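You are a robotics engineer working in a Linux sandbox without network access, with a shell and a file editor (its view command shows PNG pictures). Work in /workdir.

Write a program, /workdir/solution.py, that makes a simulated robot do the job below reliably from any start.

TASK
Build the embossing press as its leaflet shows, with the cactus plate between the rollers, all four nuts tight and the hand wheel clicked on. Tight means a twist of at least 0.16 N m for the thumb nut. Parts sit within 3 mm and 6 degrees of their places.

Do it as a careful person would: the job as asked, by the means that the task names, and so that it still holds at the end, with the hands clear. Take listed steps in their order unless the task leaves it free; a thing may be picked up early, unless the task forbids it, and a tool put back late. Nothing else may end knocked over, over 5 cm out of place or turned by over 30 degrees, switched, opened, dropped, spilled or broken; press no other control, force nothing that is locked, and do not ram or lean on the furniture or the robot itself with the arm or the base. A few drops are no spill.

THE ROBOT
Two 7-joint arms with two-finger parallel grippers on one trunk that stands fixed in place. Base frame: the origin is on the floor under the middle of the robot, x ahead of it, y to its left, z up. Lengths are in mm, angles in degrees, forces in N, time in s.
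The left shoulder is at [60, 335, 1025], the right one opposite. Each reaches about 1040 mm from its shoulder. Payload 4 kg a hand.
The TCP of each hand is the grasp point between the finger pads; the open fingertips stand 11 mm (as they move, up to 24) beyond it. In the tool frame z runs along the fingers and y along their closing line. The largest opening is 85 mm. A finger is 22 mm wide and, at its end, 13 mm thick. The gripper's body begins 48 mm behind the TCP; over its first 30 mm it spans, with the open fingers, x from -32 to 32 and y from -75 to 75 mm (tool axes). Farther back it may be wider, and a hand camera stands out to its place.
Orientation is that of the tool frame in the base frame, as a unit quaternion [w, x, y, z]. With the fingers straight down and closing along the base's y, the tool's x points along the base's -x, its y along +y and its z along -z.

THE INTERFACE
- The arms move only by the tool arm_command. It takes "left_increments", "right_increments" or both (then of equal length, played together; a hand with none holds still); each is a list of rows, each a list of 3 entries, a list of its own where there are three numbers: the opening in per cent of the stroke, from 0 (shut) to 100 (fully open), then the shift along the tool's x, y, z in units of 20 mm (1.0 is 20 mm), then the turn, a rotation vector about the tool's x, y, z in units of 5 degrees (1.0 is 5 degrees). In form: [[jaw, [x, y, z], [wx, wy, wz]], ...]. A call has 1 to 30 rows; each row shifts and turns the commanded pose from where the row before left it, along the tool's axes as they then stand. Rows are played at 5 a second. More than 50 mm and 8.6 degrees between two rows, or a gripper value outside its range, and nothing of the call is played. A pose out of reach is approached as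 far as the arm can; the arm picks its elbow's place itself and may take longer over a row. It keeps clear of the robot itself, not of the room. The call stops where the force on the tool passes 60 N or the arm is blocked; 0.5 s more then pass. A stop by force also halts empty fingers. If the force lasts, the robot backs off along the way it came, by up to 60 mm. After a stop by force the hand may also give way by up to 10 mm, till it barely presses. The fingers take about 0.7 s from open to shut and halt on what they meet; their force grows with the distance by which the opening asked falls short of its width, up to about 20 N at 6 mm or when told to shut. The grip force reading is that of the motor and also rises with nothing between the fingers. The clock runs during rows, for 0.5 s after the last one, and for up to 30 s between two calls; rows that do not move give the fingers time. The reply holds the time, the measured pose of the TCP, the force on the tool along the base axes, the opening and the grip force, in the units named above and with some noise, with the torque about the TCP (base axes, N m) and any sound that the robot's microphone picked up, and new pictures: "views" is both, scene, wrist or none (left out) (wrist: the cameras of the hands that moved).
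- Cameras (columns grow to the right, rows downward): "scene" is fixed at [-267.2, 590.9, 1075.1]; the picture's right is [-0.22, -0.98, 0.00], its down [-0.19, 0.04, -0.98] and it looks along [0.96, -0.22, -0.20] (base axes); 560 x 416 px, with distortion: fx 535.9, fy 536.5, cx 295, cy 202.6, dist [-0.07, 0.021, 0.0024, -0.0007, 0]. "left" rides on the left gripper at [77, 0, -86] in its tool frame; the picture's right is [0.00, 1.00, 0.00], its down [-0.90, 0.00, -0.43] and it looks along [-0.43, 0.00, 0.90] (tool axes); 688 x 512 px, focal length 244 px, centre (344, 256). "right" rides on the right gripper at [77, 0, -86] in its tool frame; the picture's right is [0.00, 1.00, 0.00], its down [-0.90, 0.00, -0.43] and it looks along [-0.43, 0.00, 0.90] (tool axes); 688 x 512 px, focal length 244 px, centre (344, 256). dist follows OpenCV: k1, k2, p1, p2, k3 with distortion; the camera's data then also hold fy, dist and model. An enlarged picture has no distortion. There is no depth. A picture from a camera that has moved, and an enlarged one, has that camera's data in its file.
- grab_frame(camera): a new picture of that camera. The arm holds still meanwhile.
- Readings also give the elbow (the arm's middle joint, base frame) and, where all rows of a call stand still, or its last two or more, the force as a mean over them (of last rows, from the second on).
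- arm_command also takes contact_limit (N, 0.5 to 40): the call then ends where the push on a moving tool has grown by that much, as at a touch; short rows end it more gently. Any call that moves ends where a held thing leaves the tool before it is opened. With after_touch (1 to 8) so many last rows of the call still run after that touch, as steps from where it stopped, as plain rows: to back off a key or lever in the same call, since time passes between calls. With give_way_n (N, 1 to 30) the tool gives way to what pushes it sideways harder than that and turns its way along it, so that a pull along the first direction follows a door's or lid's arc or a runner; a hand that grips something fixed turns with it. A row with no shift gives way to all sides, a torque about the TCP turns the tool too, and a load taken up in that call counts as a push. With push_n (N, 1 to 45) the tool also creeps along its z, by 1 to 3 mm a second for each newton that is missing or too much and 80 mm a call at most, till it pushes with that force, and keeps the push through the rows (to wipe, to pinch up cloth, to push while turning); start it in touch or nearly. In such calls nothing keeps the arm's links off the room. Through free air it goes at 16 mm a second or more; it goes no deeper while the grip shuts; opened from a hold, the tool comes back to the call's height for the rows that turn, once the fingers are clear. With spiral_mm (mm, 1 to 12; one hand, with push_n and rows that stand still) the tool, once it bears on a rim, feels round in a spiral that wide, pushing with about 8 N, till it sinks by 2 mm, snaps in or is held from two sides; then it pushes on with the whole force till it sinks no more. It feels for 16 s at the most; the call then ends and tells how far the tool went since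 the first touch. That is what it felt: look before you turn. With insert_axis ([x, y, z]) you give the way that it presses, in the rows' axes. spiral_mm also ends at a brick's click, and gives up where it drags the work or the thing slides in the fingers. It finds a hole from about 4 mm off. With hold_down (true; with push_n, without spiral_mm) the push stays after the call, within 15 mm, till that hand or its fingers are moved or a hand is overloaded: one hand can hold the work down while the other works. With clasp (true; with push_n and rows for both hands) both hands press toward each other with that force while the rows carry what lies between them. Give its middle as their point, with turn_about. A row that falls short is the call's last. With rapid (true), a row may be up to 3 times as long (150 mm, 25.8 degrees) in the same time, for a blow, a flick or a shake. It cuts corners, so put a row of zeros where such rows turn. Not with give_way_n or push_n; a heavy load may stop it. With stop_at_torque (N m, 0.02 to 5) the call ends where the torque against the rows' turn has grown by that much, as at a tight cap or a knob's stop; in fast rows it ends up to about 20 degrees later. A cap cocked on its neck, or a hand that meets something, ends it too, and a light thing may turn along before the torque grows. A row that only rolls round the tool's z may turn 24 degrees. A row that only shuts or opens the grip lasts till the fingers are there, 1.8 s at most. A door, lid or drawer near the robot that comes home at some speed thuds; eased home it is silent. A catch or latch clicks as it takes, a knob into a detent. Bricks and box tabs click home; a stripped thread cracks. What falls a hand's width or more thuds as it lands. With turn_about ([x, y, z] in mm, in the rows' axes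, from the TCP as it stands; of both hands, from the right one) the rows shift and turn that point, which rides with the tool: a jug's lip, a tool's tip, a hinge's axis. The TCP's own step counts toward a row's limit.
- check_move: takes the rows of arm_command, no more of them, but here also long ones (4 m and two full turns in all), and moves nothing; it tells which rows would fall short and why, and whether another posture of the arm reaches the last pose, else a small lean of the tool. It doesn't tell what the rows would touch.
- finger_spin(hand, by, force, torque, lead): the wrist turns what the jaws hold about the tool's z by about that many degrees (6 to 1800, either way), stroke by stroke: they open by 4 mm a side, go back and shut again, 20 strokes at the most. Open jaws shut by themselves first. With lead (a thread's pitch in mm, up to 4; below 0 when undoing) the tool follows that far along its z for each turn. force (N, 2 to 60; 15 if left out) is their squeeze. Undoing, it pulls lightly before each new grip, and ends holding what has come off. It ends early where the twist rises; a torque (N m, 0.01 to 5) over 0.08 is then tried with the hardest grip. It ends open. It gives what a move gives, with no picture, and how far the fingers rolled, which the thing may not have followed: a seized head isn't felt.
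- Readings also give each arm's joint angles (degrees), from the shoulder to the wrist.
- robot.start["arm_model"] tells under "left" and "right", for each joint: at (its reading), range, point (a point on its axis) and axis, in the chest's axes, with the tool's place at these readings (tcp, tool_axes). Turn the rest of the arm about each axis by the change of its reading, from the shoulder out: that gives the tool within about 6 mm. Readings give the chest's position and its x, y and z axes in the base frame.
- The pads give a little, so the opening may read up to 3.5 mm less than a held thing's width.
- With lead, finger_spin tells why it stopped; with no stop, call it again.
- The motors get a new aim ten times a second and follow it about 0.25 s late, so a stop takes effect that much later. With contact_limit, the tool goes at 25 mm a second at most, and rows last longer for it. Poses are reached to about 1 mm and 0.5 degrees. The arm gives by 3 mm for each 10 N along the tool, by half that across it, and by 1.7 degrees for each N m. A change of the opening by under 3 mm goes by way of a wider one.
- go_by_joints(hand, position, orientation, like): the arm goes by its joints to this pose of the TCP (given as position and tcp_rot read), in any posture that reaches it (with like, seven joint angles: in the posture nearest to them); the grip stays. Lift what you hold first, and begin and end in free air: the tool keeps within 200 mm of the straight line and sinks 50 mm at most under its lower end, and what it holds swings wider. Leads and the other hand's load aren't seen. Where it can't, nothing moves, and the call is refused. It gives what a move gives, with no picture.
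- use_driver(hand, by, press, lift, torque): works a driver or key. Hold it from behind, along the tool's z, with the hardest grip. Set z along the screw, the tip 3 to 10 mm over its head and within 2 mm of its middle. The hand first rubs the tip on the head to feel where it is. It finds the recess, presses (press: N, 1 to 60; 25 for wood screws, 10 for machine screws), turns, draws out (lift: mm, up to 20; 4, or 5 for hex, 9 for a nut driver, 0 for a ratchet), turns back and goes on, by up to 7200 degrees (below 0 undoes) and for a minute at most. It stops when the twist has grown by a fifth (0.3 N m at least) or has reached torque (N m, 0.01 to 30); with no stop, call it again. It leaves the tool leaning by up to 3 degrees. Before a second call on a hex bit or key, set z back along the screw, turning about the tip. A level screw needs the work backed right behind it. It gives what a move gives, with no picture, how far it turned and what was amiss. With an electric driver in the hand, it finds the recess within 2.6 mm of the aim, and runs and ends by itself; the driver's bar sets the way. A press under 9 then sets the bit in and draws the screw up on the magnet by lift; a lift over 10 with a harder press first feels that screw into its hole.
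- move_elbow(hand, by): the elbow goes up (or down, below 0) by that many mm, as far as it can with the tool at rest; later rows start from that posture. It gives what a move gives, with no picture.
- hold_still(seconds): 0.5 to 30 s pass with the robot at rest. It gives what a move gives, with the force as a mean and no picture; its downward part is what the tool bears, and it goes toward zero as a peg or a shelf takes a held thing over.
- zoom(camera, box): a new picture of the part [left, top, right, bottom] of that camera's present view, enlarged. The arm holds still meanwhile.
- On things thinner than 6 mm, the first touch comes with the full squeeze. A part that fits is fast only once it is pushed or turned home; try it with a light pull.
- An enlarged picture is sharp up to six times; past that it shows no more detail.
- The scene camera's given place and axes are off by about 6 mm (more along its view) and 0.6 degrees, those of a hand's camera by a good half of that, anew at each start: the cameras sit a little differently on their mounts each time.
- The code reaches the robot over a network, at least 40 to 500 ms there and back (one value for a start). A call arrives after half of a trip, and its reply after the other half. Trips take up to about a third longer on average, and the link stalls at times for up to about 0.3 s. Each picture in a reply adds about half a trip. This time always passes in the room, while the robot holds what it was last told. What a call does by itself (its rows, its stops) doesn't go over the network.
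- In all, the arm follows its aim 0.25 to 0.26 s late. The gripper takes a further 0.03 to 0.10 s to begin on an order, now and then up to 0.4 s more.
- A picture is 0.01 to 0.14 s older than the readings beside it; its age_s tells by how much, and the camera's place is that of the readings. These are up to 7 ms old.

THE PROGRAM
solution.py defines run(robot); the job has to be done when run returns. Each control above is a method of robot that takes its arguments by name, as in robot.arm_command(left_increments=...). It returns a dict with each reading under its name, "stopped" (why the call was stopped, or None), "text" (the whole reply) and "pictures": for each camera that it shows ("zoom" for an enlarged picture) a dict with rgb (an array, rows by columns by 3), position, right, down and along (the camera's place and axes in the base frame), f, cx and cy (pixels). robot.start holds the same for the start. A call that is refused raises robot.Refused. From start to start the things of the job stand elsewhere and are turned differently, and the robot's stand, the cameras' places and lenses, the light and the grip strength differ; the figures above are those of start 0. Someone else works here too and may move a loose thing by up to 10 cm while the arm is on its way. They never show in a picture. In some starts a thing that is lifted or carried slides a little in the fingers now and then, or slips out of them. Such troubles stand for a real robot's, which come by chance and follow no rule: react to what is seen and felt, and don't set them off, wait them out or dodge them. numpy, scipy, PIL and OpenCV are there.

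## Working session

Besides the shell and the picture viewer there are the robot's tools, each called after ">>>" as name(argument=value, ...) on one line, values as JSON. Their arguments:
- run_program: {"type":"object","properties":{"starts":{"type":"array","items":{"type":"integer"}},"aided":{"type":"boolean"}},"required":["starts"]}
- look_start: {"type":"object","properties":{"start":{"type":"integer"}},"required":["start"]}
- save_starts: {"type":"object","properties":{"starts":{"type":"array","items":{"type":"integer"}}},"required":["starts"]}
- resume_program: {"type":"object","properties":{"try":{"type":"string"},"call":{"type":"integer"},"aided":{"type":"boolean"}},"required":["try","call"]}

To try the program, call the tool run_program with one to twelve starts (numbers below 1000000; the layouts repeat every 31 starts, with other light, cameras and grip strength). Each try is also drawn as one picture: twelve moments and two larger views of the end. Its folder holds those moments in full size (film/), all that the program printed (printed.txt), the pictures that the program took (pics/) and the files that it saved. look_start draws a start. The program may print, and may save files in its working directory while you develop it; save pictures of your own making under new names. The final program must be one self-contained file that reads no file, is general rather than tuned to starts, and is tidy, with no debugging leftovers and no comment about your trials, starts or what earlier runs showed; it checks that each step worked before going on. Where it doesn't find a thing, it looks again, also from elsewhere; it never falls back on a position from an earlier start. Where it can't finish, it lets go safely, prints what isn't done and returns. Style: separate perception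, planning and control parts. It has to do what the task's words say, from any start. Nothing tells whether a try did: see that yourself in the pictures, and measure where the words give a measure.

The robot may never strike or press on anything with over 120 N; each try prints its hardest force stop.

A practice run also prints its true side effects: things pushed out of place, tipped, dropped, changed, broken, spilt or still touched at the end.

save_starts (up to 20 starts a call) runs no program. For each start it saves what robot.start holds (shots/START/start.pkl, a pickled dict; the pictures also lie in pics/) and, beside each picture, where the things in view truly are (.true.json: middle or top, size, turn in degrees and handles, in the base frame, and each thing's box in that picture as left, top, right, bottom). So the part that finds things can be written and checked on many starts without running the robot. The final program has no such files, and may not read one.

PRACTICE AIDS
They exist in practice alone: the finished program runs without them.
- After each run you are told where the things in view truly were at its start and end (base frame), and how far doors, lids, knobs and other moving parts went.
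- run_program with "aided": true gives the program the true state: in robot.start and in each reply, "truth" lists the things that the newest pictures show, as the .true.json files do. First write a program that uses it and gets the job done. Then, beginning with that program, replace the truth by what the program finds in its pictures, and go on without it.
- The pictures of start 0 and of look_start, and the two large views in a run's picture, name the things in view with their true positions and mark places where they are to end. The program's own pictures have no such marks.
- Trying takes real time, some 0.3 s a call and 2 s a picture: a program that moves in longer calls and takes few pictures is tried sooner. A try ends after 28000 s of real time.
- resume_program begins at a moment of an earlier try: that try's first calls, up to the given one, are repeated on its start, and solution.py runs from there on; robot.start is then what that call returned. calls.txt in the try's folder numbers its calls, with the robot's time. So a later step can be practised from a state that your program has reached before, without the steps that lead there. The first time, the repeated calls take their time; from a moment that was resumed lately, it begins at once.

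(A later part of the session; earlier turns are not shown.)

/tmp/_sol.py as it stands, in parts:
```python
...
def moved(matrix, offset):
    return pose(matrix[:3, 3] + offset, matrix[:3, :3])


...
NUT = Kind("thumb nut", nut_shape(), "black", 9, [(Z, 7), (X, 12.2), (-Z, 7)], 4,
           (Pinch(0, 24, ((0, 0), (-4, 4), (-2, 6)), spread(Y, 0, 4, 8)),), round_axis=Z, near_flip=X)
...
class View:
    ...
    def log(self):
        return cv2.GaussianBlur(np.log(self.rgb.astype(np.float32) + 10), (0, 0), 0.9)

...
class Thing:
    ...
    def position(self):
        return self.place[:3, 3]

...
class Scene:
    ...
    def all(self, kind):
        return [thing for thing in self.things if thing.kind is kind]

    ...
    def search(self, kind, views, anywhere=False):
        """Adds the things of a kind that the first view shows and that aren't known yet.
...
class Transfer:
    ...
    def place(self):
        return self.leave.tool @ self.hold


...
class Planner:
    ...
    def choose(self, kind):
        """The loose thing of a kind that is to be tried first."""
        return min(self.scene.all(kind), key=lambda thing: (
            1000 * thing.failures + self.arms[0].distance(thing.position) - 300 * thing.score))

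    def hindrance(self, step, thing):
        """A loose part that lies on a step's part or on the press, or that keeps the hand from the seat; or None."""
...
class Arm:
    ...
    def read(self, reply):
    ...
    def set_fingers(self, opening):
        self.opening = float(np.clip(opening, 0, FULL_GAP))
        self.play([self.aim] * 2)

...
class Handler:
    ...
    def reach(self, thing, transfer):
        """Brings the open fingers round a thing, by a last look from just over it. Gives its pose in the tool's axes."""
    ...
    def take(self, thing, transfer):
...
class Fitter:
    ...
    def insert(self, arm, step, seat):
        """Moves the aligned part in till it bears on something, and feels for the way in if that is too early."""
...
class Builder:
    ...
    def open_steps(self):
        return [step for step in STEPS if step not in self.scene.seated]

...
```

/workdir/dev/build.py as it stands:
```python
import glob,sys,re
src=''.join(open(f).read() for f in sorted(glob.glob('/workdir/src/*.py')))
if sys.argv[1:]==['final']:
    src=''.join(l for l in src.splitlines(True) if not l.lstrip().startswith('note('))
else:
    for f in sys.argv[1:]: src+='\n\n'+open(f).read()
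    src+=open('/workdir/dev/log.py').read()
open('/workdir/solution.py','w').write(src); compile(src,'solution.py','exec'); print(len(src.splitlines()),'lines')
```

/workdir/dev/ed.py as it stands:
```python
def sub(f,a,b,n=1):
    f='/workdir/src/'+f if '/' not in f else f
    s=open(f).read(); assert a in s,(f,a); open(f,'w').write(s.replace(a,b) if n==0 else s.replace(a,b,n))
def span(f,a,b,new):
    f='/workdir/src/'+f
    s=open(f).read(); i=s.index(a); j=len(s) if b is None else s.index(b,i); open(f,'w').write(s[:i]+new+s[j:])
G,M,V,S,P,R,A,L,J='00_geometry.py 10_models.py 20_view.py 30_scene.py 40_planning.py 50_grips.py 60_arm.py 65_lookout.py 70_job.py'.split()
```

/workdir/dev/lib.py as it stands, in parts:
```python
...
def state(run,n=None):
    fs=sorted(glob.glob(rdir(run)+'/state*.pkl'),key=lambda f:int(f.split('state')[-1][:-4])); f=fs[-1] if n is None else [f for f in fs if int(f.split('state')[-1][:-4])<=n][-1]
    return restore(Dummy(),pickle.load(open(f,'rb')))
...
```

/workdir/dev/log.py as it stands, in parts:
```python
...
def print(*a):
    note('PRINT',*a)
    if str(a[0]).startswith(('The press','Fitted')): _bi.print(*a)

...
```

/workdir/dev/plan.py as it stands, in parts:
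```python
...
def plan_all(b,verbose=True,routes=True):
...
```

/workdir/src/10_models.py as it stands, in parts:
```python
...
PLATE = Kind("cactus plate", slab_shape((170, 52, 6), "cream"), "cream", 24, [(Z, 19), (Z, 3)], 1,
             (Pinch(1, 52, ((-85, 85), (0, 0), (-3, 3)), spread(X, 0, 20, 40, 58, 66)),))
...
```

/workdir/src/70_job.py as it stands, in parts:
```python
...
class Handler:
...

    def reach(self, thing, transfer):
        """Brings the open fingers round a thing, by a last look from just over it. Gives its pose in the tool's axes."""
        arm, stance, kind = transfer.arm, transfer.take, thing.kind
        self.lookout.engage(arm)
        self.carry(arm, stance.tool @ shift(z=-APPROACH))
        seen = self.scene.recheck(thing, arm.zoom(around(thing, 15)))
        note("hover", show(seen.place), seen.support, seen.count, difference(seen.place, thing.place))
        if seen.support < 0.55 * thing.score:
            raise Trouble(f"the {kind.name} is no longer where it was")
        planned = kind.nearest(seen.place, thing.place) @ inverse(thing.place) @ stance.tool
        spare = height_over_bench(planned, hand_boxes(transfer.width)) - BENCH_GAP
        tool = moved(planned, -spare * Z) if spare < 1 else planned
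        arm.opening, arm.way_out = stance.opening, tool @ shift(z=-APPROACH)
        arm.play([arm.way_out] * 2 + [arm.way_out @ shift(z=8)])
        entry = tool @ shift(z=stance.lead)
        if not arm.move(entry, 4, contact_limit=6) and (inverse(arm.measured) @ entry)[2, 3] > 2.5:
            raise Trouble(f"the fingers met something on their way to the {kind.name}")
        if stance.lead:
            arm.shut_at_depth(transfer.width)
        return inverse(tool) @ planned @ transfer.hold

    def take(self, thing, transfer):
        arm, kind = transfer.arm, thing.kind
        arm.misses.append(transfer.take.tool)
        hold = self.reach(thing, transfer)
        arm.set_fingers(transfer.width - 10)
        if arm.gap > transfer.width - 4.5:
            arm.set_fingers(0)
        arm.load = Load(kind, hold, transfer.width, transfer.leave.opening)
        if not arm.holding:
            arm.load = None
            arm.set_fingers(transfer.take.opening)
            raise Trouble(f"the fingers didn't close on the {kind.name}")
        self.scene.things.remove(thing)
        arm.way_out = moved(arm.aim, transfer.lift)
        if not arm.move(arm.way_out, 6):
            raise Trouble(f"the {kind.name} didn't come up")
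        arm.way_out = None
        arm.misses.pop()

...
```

View /workdir/view/a.png

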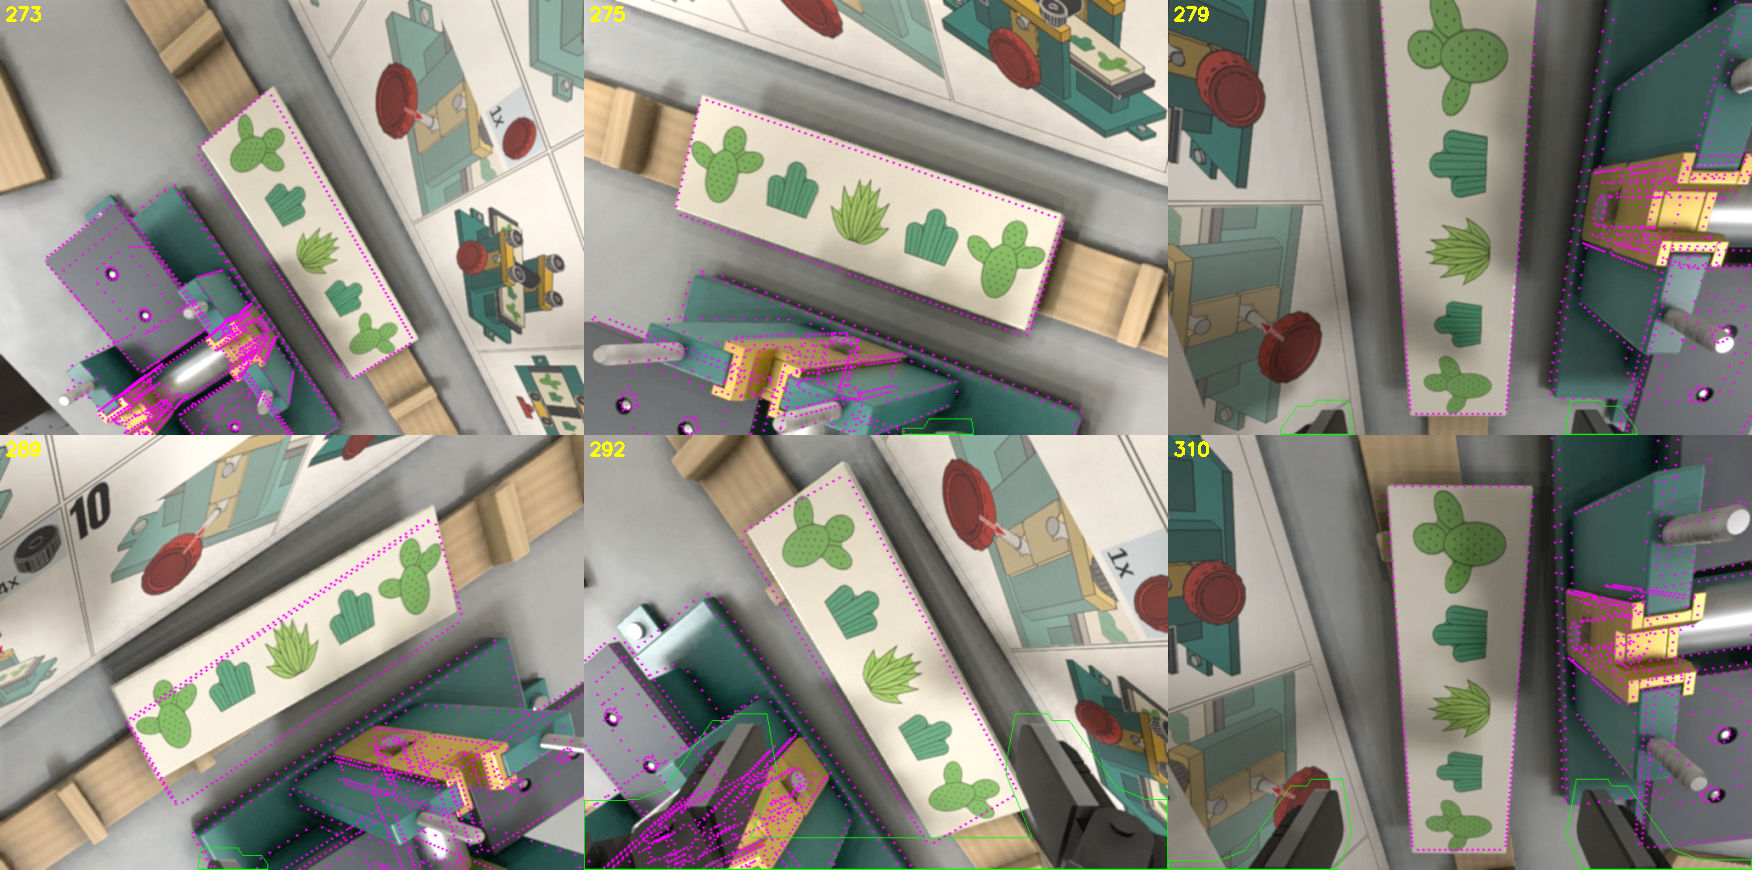

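```bash
cd /workdir; cat > /tmp/pg.py <<'EOF'
import re,glob,numpy as np
for f in sorted(glob.glob('/workdir/runs/02[3-8]_*/log.txt')):
    L=open(f).read().split('\n'); step=''; cal=''
    for i,l in enumerate(L):
        if l.startswith('calibration') and not cal: cal=re.findall(r'\[(.*?)\]',l)[-1]
        if l.startswith('STEP'): step=l
        if (l.startswith('TRANSFER') and 'cactus' in step) or l.startswith('STAGING cactus'):
            br=[list(map(float,x.split())) for x in re.findall(r'\[(.*?)\]',l)]
            for j in range(i,min(i+25,len(L))):
                if L[j].startswith('hover'):
                    hv=list(map(float,re.findall(r'\[(.*?)\]',L[j])[0].split()))
                    rows=[re.search(r'\[(.*?)\] F\[(.*?)\].*gap (\S+)',x) for x in L[j+2:j+5]]
                    ok='FAIL' if any("didn't close" in x for x in L[j:j+11]) else ''
                    if all(rows): print(f.split('/')[-2],l[:5],'hold',br[0][:3],br[0][4],'takez',br[1][2],'hov',hv[2],'z',[round(float(r[1].split(',')[2])-740,1) for r in rows[:2]],'F',rows[1][2],'gap',rows[1][3],'mount',cal.split()[:3],ok)
                    break
EOF
python3 /tmp/pg.py > /tmp/pg.txt; wc -l /tmp/pg.txt; grep -c FAIL /tmp/pg.txt; grep FAIL /tmp/pg.txt; grep -v FAIL /tmp/pg.txt | tail -32; grep -n "def fingertip" -A6 src/10_models.py; grep -n "^PLATE" -A6 src/10_models.py; grep -n "class Pinch" -A14 src/10_models.py
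```

```text
73 /tmp/pg.txt
6
023_start116 TRANS hold [58.0, 0.0, 19.1] 0.0 takez 38.1 hov 15.5 z [38.9, 39.2] F -0.1, 0.8, 0.6 gap 42.3 mount ['0.1', '1.2', '-8.3'] FAIL
026_start134 TRANS hold [58.0, 0.0, 19.1] 0.0 takez 37.2 hov 19.5 z [37.3, 37.9] F 0.2, 0.9, 1.8 gap 42.6 mount ['-0.5', '-2.1', '7.2'] FAIL
028_start166 TRANS hold [-58.0, 0.0, 19.1] 0.0 takez 38.8 hov 19.6 z [38.9, 42.9] F -2.2, -0.9, 4.4 gap 42.8 mount ['0.2', '1.9', '-4.7'] FAIL
028_start169 TRANS hold [-58.0, 0.0, 19.1] 0.0 takez 37.9 hov 19.7 z [40.5, 41.7] F 0.6, 0.5, 1.4 gap 42.6 mount ['-1.2', '0.7', '-12.1'] FAIL
028_start169 STAGI hold [2.9, 0.0, 21.9] -7.5 takez 37.2 hov 15.1 z [29.4, 31.2] F 0.0, 0.2, 0.5 gap 73.9 mount ['-1.2', '0.7', '-12.1'] FAIL
028_start169 STAGI hold [-20.0, 0.0, 19.1] 0.0 takez 38.0 hov 20.4 z [39.4, 41.2] F -0.4, -0.3, 0.7 gap 40.5 mount ['-1.2', '0.7', '-12.1'] FAIL
026_start135 TRANS hold [-58.0, 0.0, 19.1] 0.0 takez 38.6 hov 18.9 z [37.5, 39.6] F 0.1, 0.2, 0.5 gap 51.7 mount ['-0.4', '1.2', '-4.7'] 
026_start136 TRANS hold [-58.0, 0.0, 19.1] 0.0 takez 38.2 hov 18.5 z [39.0, 39.3] F 0.1, 0.2, 1.7 gap 52.0 mount ['-2.8', '-4.9', '3.0'] 
026_start137 TRANS hold [-58.0, 0.0, 19.1] 0.0 takez 38.1 hov 19.3 z [37.6, 37.9] F -0.3, 0.7, 0.5 gap 52.4 mount ['1.8', '3.9', '-0.6'] 
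026_start138 TRANS hold [-58.0, 0.0, 19.1] 0.0 takez 38.7 hov 19.5 z [38.9, 39.0] F -1.0, -0.4, 0.1 gap 52.0 mount ['2.9', '0.3', '3.6'] 
026_start138 STAGI hold [-40.0, 0.0, 19.1] 0.0 takez 38.0 hov 19.6 z [38.2, 38.5] F 0.2, 0.1, 0.3 gap 52.1 mount ['2.9', '0.3', '3.6'] 
026_start138 TRANS hold [-58.0, 0.0, 20.1] 0.0 takez 23.9 hov 3.4 z [21.6, 22.1] F -0.2, -0.8, 0.7 gap 52.2 mount ['2.9', '0.3', '3.6'] 
026_start139 TRANS hold [58.0, 0.0, 19.1] 0.0 takez 38.1 hov 19.5 z [37.7, 37.9] F 0.3, -0.4, 0.7 gap 52.5 mount ['2.1', '-0.7', '2.4'] 
026_start140 TRANS hold [-58.0, 0.0, 19.1] 0.0 takez 37.8 hov 19.1 z [37.3, 38.7] F 0.4, 0.8, 0.9 gap 52.2 mount ['3.7', '-3.5', '1.3'] 
026_start140 TRANS hold [58.0, 0.0, 19.1] 0.0 takez 37.9 hov 20.0 z [37.6, 38.0] F -0.1, -0.3, 1.2 gap 52.5 mount ['3.7', '-3.5', '1.3'] 
026_start142 TRANS hold [58.0, 0.0, 19.1] 0.0 takez 38.3 hov 19.9 z [37.7, 37.0] F 0.0, 0.8, 0.5 gap 51.9 mount ['1.0', '-0.5', '1.8'] 
026_start163 TRANS hold [58.0, 0.0, 19.1] 0.0 takez 37.7 hov 18.5 z [38.2, 38.4] F 1.0, 0.0, 2.8 gap 51.8 mount ['-1.3', '-0.2', '2.0'] 
026_start172 TRANS hold [58.0, 0.0, 19.1] 0.0 takez 38.5 hov 19.7 z [37.4, 37.6] F 0.6, -0.3, -0.4 gap 52.4 mount ['-1.3', '3.5', '-1.2'] 
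027_start143 TRANS hold [58.0, 0.0, 19.1] 0.0 takez 37.7 hov 19.6 z [38.8, 38.6] F -0.2, -0.2, 0.0 gap 52.0 mount ['1.4', '0.1', '2.8'] 
027_start145 TRANS hold [58.0, 0.0, 19.1] 0.0 takez 37.7 hov 19.9 z [37.7, 38.1] F 1.2, 0.5, 0.7 gap 52.4 mount ['-2.8', '-0.2', '-1.0'] 
027_start147 TRANS hold [-58.0, 0.0, 19.1] 0.0 takez 38.4 hov 19.3 z [38.2, 38.3] F 0.1, -0.7, 0.8 gap 52.1 mount ['0.7', '2.6', '-1.4'] 
027_start148 TRANS hold [58.0, 0.0, 19.1] 0.0 takez 38.4 hov 19.9 z [38.1, 38.4] F 0.5, -0.3, 0.1 gap 51.9 mount ['-0.8', '2.9', '1.0'] 
027_start150 TRANS hold [66.0, 0.0, 19.1] 0.0 takez 38.0 hov 19.6 z [38.4, 38.8] F -0.4, 0.2, 0.4 gap 51.9 mount ['3.6', '-2.3', '1.4'] 
027_start159 TRANS hold [-58.0, 0.0, 19.1] 0.0 takez 37.6 hov 19.8 z [37.5, 39.4] F 0.5, 0.3, 0.4 gap 52.4 mount ['-2.3', '-1.3', '-3.0'] 
027_start159 TRANS hold [58.0, 0.0, 19.1] 0.0 takez 35.7 hov 33.9 z [35.3, 35.6] F -0.3, 0.1, 0.4 gap 51.8 mount ['-2.3', '-1.3', '-3.0'] 
027_start159 TRANS hold [58.0, 0.0, 19.1] 0.0 takez 70.2 hov 55.2 z [69.6, 69.9] F -0.1, 0.6, 0.6 gap 51.9 mount ['-2.3', '-1.3', '-3.0'] 
028_start161 TRANS hold [58.0, 0.0, 19.1] 0.0 takez 37.7 hov 19.3 z [36.3, 38.4] F 0.9, -0.2, 1.7 gap 52.3 mount ['1.4', '-0.7', '-3.0'] 
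028_start162 STAGI hold [-40.0, 0.0, 19.1] 0.0 takez 38.5 hov 19.0 z [36.5, 37.7] F 0.1, -0.5, -0.3 gap 52.0 mount ['-1.5', '-1.1', '-3.7'] 
028_start162 TRANS hold [-58.0, 0.0, 20.1] 0.0 takez 23.3 hov 2.2 z [22.3, 22.5] F -0.1, 1.0, 0.4 gap 52.1 mount ['-1.5', '-1.1', '-3.7'] 
028_start164 TRANS hold [-58.0, 0.0, 19.1] 0.0 takez 38.4 hov 18.5 z [38.0, 38.4] F -0.7, -0.8, 0.4 gap 51.8 mount ['-2.6', '-0.2', '-3.7'] 
028_start165 TRANS hold [58.0, 0.0, 19.1] 0.0 takez 38.3 hov 19.1 z [37.4, 37.9] F 0.2, 0.2, 1.2 gap 51.9 mount ['-2.6', '-0.0', '4.2'] 
028_start166 STAGI hold [68.6, 0.0, 19.9] 7.5 takez 39.3 hov 20.1 z [38.6, 39.1] F 0.5, 0.2, 0.3 gap 52.7 mount ['0.2', '1.9', '-4.7'] 
028_start166 TRANS hold [-58.0, 0.0, 19.1] 0.0 takez 37.2 hov 12.7 z [37.8, 38.3] F -0.7, 0.3, 0.7 gap 52.2 mount ['0.2', '1.9', '-4.7'] 
028_start167 TRANS hold [-58.0, 0.0, 19.1] 0.0 takez 38.2 hov 18.8 z [37.6, 37.7] F -0.7, 0.1, 0.8 gap 51.9 mount ['-2.4', '4.7', '-2.9'] 
028_start169 STAGI hold [-20.0, 0.0, 19.1] 0.0 takez 38.4 hov 20.0 z [39.6, 39.9] F -0.1, 0.2, 1.1 gap 52.0 mount ['-1.2', '0.7', '-12.1'] 
028_start169 TRANS hold [-58.0, 0.0, 20.1] 0.0 takez 24.0 hov 3.5 z [22.6, 22.8] F -0.6, -0.3, 0.9 gap 52.0 mount ['-1.2', '0.7', '-12.1'] 
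028_start171 TRANS hold [-58.0, 0.0, 19.1] 0.0 takez 38.1 hov 18.8 z [39.3, 39.1] F -0.4, -0.1, 0.1 gap 51.9 mount ['-2.2', '-2.6', '-4.4'] 
028_start176 TRANS hold [58.0, 0.0, 19.1] 0.0 takez 38.8 hov 19.7 z [38.3, 38.4] F 0.9, 0.7, 2.6 gap 52.2 mount ['-0.9', '-1.1', '-1.6'] 
237:def fingertip(gap):
238-    """How far beyond the grasp point the fingertips stand at this opening."""
239-    return np.sqrt(57.15 ** 2 - (gap / 2 - 4.9) ** 2) - 32.0
240-
241-
242-@functools.cache
243-def hand_boxes(gap):
188:PLATE = Kind("cactus plate", slab_shape((170, 52, 6), "cream"), "cream", 24, [(Z, 19), (Z, 3)], 1,
189-             (Pinch(1, 52, ((-85, 85), (0, 0), (-3, 3)), spread(X, 0, 20, 40, 58, 66)),))
190-CAP_BAR = Kind("cap bar", slab_shape((84, 16, 10), "gold", (-29, 29), 3.6), "gold", 7, [(Z, 5), (Y, 8)], 2,
191-               (Pinch(1, 16, ((-42, 42), (0, 0), (-5, 5)), spread(X, 0, 10, 20, 28)),
192-                Pinch(2, 10, ((-42, 42), (-8, 8), (0, 0)), spread(X, 0, 20))), (X, Y, Z),
193-               leans=(rotation(40 * X) @ Z,))
194-NUT = Kind("thumb nut", nut_shape(), "black", 9, [(Z, 7), (X, 12.2), (-Z, 7)], 4,
93:class Pinch:
94-    """A pair of faces that the pads can bear on: their normal, the width between them and their extent.
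95-
96-    The grip may be moved along the faces to each of the offsets. The bite is how far the fingertips
97-    reach past the point that they aim at.
98-    """
99-    axis: int
100-    width: float
101-    spans: tuple
102-    offsets: tuple = ((0, 0, 0),)
103-    least_bite: float = -8.0
104-
105-
106-@dataclass(eq=False)
107-class Kind:
```

```bash
cd /workdir; python3 - <<'EOF'
exec(open('dev/ed.py').read())
sub(J,'''    def reach(self, thing, transfer):
        """Brings the open fingers round a thing, by a last look from just over it. Gives its pose in the tool's axes."""
''','''    def reach(self, thing, transfer, deeper=0.0):
        """Brings the open fingers round a thing, by a last look from just over it. Gives its pose in the tool's axes.

        They go deeper than planned by so much as is asked and the bench allows.
        """
''')
sub(J,"tool = moved(planned, -spare * Z) if spare < 1 else planned","tool = moved(planned, -(spare if spare < 1 else min(spare, deeper)) * Z)")
sub(J,'''    def take(self, thing, transfer):
''','''    def take(self, thing, transfer):
        """Grips a thing and lifts it. The thin plate is gripped so deep that it is let go just above its place."""
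''')
sub(J,"hold = self.reach(thing, transfer)\n        arm.set_fingers(transfer.width - 10)","hold = self.reach(thing, transfer, 2.0 * (kind is PLATE))\n        arm.set_fingers(transfer.width - 10)")
EOF
sed -n 165,235p src/10_models.py; grep -n -B22 -A3 "doesn't sit" runs/028_start167/log.txt | cut -c1-220
```

```text
FRAME = frame_shape()
UNKNOWN_LEFT = Shape(15.0).box((-600, -340), (-100, 110), (0, 135), None, edges=False)
UNKNOWN_BACK_LEFT = Shape(15.0).box((-900, -400), (130, BENCH_BACK), (0, 265), None, edges=False)
UNKNOWN_BACK = Shape(15.0).box((-400, BENCH_RIGHT), (130, BENCH_BACK), (0, 265), None, edges=False)


def spread(axis, *distances):
    return tuple(tuple(d * axis) for d in sorted({sign * d for d in distances for sign in SIGNS}))


ROLLER_PINCH = Pinch(0, 26, ((0, 0), (-28, 28), (-4, 4)), spread(Y, 0, 8, 16), 4)
BLOCK = Kind("bearing block", block_shape(), "gold", 10, [(Z, 16), (Y, 9.5), (X, 14), (-Z, 16)], 4,
             (Pinch(1, 19, ((-14, 14), (0, 0), (-15, 16))), Pinch(0, 28, ((0, 0), (-9.5, 9.5), (-15, 16)))), (Z,),
             near_flip=X)
STEEL_ROLLER = Kind("steel roller", roller_shape("steel", -72), "steel", 15, [(Z, 21), (Z, 13)], 1,
                    (ROLLER_PINCH,), round_axis=Y, near_flip=Z)
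BLACK_ROLLER = Kind("black roller", roller_shape("black", -53), "black", 17, [(Z, 21), (Z, 13)], 1,
                    (ROLLER_PINCH,), (Z,), Y)
FEED_TABLE = Kind("feed table", slab_shape((80, 54, 6), "slate", (-14, 14), 3.5), "slate", 17, [(Z, 3)], 2,
                  (Pinch(1, 54, ((-40, 40), (0, 0), (-3, 3)), spread(X, 0, 7, 14, 24)),
                   Pinch(0, 80, ((0, 0), (-27, 27), (-3, 3)), spread(Y, 0, 8, 16))), (X, Y, Z))
PLATE = Kind("cactus plate", slab_shape((170, 52, 6), "cream"), "cream", 24, [(Z, 19), (Z, 3)], 1,
             (Pinch(1, 52, ((-85, 85), (0, 0), (-3, 3)), spread(X, 0, 20, 40, 58, 66)),))
CAP_BAR = Kind("cap bar", slab_shape((84, 16, 10), "gold", (-29, 29), 3.6), "gold", 7, [(Z, 5), (Y, 8)], 2,
               (Pinch(1, 16, ((-42, 42), (0, 0), (-5, 5)), spread(X, 0, 10, 20, 28)),
                Pinch(2, 10, ((-42, 42), (-8, 8), (0, 0)), spread(X, 0, 20))), (X, Y, Z),
               leans=(rotation(40 * X) @ Z,))
NUT = Kind("thumb nut", nut_shape(), "black", 9, [(Z, 7), (X, 12.2), (-Z, 7)], 4,
           (Pinch(0, 24, ((0, 0), (-4, 4), (-2, 6)), spread(Y, 0, 4, 8)),), round_axis=Z, near_flip=X)
WHEEL = Kind("hand wheel", wheel_shape(), "red", 9, [(Z, 31), (Z, 27.5), (Y, 7.1), (-Y, 14.75)], 1,
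             (Pinch(0, 55, ((0, 0), (-6, 6), (-7, 7)), spread(Y, 0, 5, 9), 4),), round_axis=Y, near_flip=Z)
PARTS = [PLATE, WHEEL, BLACK_ROLLER, FEED_TABLE, CAP_BAR, BLOCK, NUT, STEEL_ROLLER]
LEAFLET = Kind("leaflet", leaflet_shape(), "white", 0, [(Z, 0)], 2)
BOARD = Kind("garden board", board_shape(), "wood", 45, [(Z, 10)], headings=(-9, 10))


@dataclass(eq=False)
class Step:
    """A step of the leaflet. The part comes in straight, first meets the press at the entry and is last
    looked at from the standoff; both are distances from its seat."""
    name: str
    kind: Kind
    seat: np.ndarray
    entry: float
    standoff: float
    way_in: tuple = (0, 0, -1)

    @property
    def way(self):
        return np.array(self.way_in, float)


SIDES = (("back", 40), ("front", -40))
STEPS = [*[Step(f"lower {side} block", BLOCK, shift(0, y, 26), 65, 74) for side, y in SIDES],
         Step("steel roller", STEEL_ROLLER, shift(0, 0, 36.5), 10.5, 52),
         *[Step(f"upper {side} block", BLOCK, shift(0, y, 58), 33, 42) for side, y in SIDES],
         *[Step(f"{side} feed table", FEED_TABLE, shift(x, 0, 46), 5.6, 15) for side, x in (("right", 58), ("left", -58))],
         Step("cactus plate", PLATE, shift(0, 0, 52.5), 2, 32),
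         Step("black roller", BLACK_ROLLER, shift(0, 0, 68.5), 10.5, 20),
         *[Step(f"{side} cap bar", CAP_BAR, shift(0, y, 80), 21, 28) for side, y in SIDES],
         *[Step(f"thumb nut {k + 1}", NUT, shift(x, y, 92), 11, 19) for k, (x, y) in enumerate(STUDS)],
         Step("hand wheel", WHEEL, shift(0, -70.75, 36.5), 16, 24, (0, 1, 0))]


# The hand, in the tool's axes.

CAMERA = pose((77, 0, -86), np.array([[0, 1, 0], [-0.9022, 0, -0.4313], [-0.4313, 0, 0.9022]]).T)
FULL_GAP = 85.4

244-hover [278.5 -31.9 15.8 -30.5 0.5 -0.2] 0.9398409725186937 122 (1.1562696357203717, 0.5949870412357777)
245-#73 arm_command {'left_increments': 3} t=187.5 r1.1 c71 [693.6, 157.2, 817.8] F[0.1, -0.4, -0.3] T[-0.03, 0.02, -0.02] gap 35.0 j7 60.0 j6 70.5 
246-#74 arm_command {'left_increments': 9, 'contact_limit': 6} t=190.1 r1.9 c71 [694.2, 158.4, 781.6] F[-0.1, 1.1, 0.0] T[0.02, -0.07, -0.03] gap 35.0 j7 59.9 j6 66.6 
247-#75 arm_command {'left_increments': 2} t=191.6 r1.5 c71 [694.4, 158.3, 782.0] F[1.2, -0.1, 0.6] T[-0.04, 0.01, 0.02] gap 18.8 j7 60.0 j6 66.6 
248-#76 arm_command {'left_increments': 2} t=192.6 r2.6 c71 [694.4, 158.3, 782.0] F[-0.5, -0.6, -0.1] T[-0.01, -0.01, -0.02] gap 18.8 j7 60.0 j6 66.6 
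249-#77 arm_command {'left_increments': 5} t=194.3 r2.4 c71 [691.9, 156.9, 812.4] F[-0.6, 0.1, -0.7] T[-0.06, 0.0, -0.01] gap 18.8 j7 59.8 j6 69.8 
250-#78 zoom {} t=None r1.3 c71  
251-in hand [0.4 -0.7 -0.7 0.1 -0.2 -0.0] 0.9266887970564723 83
252-route [110.3 -85.6 88.6 -0.1 -0.2 180.0] [0.3 -85.6 88.6 -0.1 -0.2 180.0] [0.3 -85.6 135.6 -0.1 -0.2 180.0] [0.3 -40.6 127.6 -0.1 -0.2 180.0]
253-#79 go_by_joints {'hand': 'left'} t=198.2 r5.3 c72 [535.9, 239.5, 828.9] F[0.6, -0.6, -1.4] T[0.02, -0.03, 0.01] gap 18.8 j7 34.7 j6 46.1 
254-#80 go_by_joints {'hand': 'left'} t=199.8 r2.4 c72 [458.6, 318.6, 829.7] F[-0.3, 0.8, -0.7] T[-0.02, 0.01, 0.0] gap 18.8 j7 43.0 j6 37.1 
255-#81 go_by_joints {'hand': 'left'} t=201.1 r2.1 c72 [458.4, 319.4, 876.0] F[-0.7, -0.6, -1.0] T[0.01, 0.0, -0.01] gap 18.8 j7 43.1 j6 45.3 
256-#82 go_by_joints {'hand': 'left'} t=202.3 r1.9 c72 [490.4, 350.0, 866.9] F[-0.5, -0.2, 0.0] T[0.03, -0.05, 0.01] gap 18.8 j7 47.7 j6 46.2 
257-#83 zoom {} t=None r2.3 c72  
258-in hand [-0.1 -0.1 0.1 -0.2 -0.0 0.1] 0.8947583243198384 78
259-press [-1.1 1.9 -1.0 0.3 0.2 0.1] 0.7410312991420781 159
260-#84 arm_command {'left_increments': 1, 'contact_limit': 6} t=203.6 r1.8 c72 [490.6, 350.2, 866.4] F[1.4, -1.3, -0.4] T[0.01, 0.0, -0.01] gap 18.8 j7 47.6 j6 46.1 
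261-#85 arm_command {'left_increments': 22, 'contact_limit': 6} t=209.0 r9.0 c72 [492.0, 351.0, 793.2] F[-1.2, 0.7, -0.5] T[0.01, 0.07, 0.01] gap 18.8 j7 47.2 j6 34.4 stopped in row 22 (left hand): the force on the tool 
262-inserted -0.3789963439096731 [0.0 -2.9 0.4 -0.2 -0.1 -0.1] [-1.34 -0.36 -0.5 ]
263-#86 zoom {} t=None r1.6 c72  
264-   slid [0.3 -0.2 -11.3 0.1 0.1 -0.3] 0.40106585867392425 23 firm 0.3113124881896599 23
265-in hand [0.1 -0.1 0.1 0.0 0.0 -0.0] 0.3113124881896599 23
266:PRINT lower front block: the bearing block doesn't sit in the hand as it should
267-STEP lower front block 86
268-#87 arm_command {'left_increments': 10} t=212.4 r5.3 c72 [490.0, 347.9, 869.3] F[-0.3, 0.4, 0.1] T[0.02, 0.02, 0.02] gap 18.8 j7 46.7 j6 46.2 
269-route [0.2 -40.8 153.6 0.1 -0.2 -179.9] [110.6 -85.6 135.6 30.1 -0.2 -179.9] [110.6 -85.6 88.6 30.1 -0.2 -179.9] [278.6 -33.6 73.6 30.1 -0.2 -179.9]
```

```bash
cd /workdir; export OMP_NUM_THREADS=1 OPENBLAS_NUM_THREADS=1; timeout 500 python3 - <<'EOF'
import sys; sys.path.insert(0,'/workdir/dev')
from plan import *
b=state('028_start170',66); step=b.open_steps()[0]; th=b.planner.choose(step.kind)
t=time.time(); h=b.planner.hindrance(step,th); print(h and (h.kind.name,h.position),time.time()-t)
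b.scene.things=[t for t in b.scene.things if not(t.kind is NUT and t.position[1]<0)]
t=time.time(); h=b.planner.hindrance(step,th); print(h and (h.kind.name,h.position),time.time()-t)
plan_all(b,False)
EOF
python3 dev/build.py
```

```text
('thumb nut', array([ 14.  , -55.84,  34.35])) 1.0530016422271729
None 0.18763375282287598
  steel roller STAGE black roller [-259.  -52. -174.] skew 0 left w26 grip [  0.   -2.7 -20.4] tilt 8 8 open 16 16 cost 10 firm True to [167.  42.  13. -60.   0. 180.] 15s
  DRAG steel roller [-190.  -47.   13.    6.    0.   -0.] left [-191.  -31.   51.   60.    0.  180.] [23. 87.  0.] 54s
  thumb nut 3 TROUBLE no thumb nut can be found [] 78s
  thumb nut 3 FAILED 78s
  thumb nut 4 TROUBLE no thumb nut can be found [] 78s
  thumb nut 4 FAILED 78s
  stagings 1 85s
2912 lines
```

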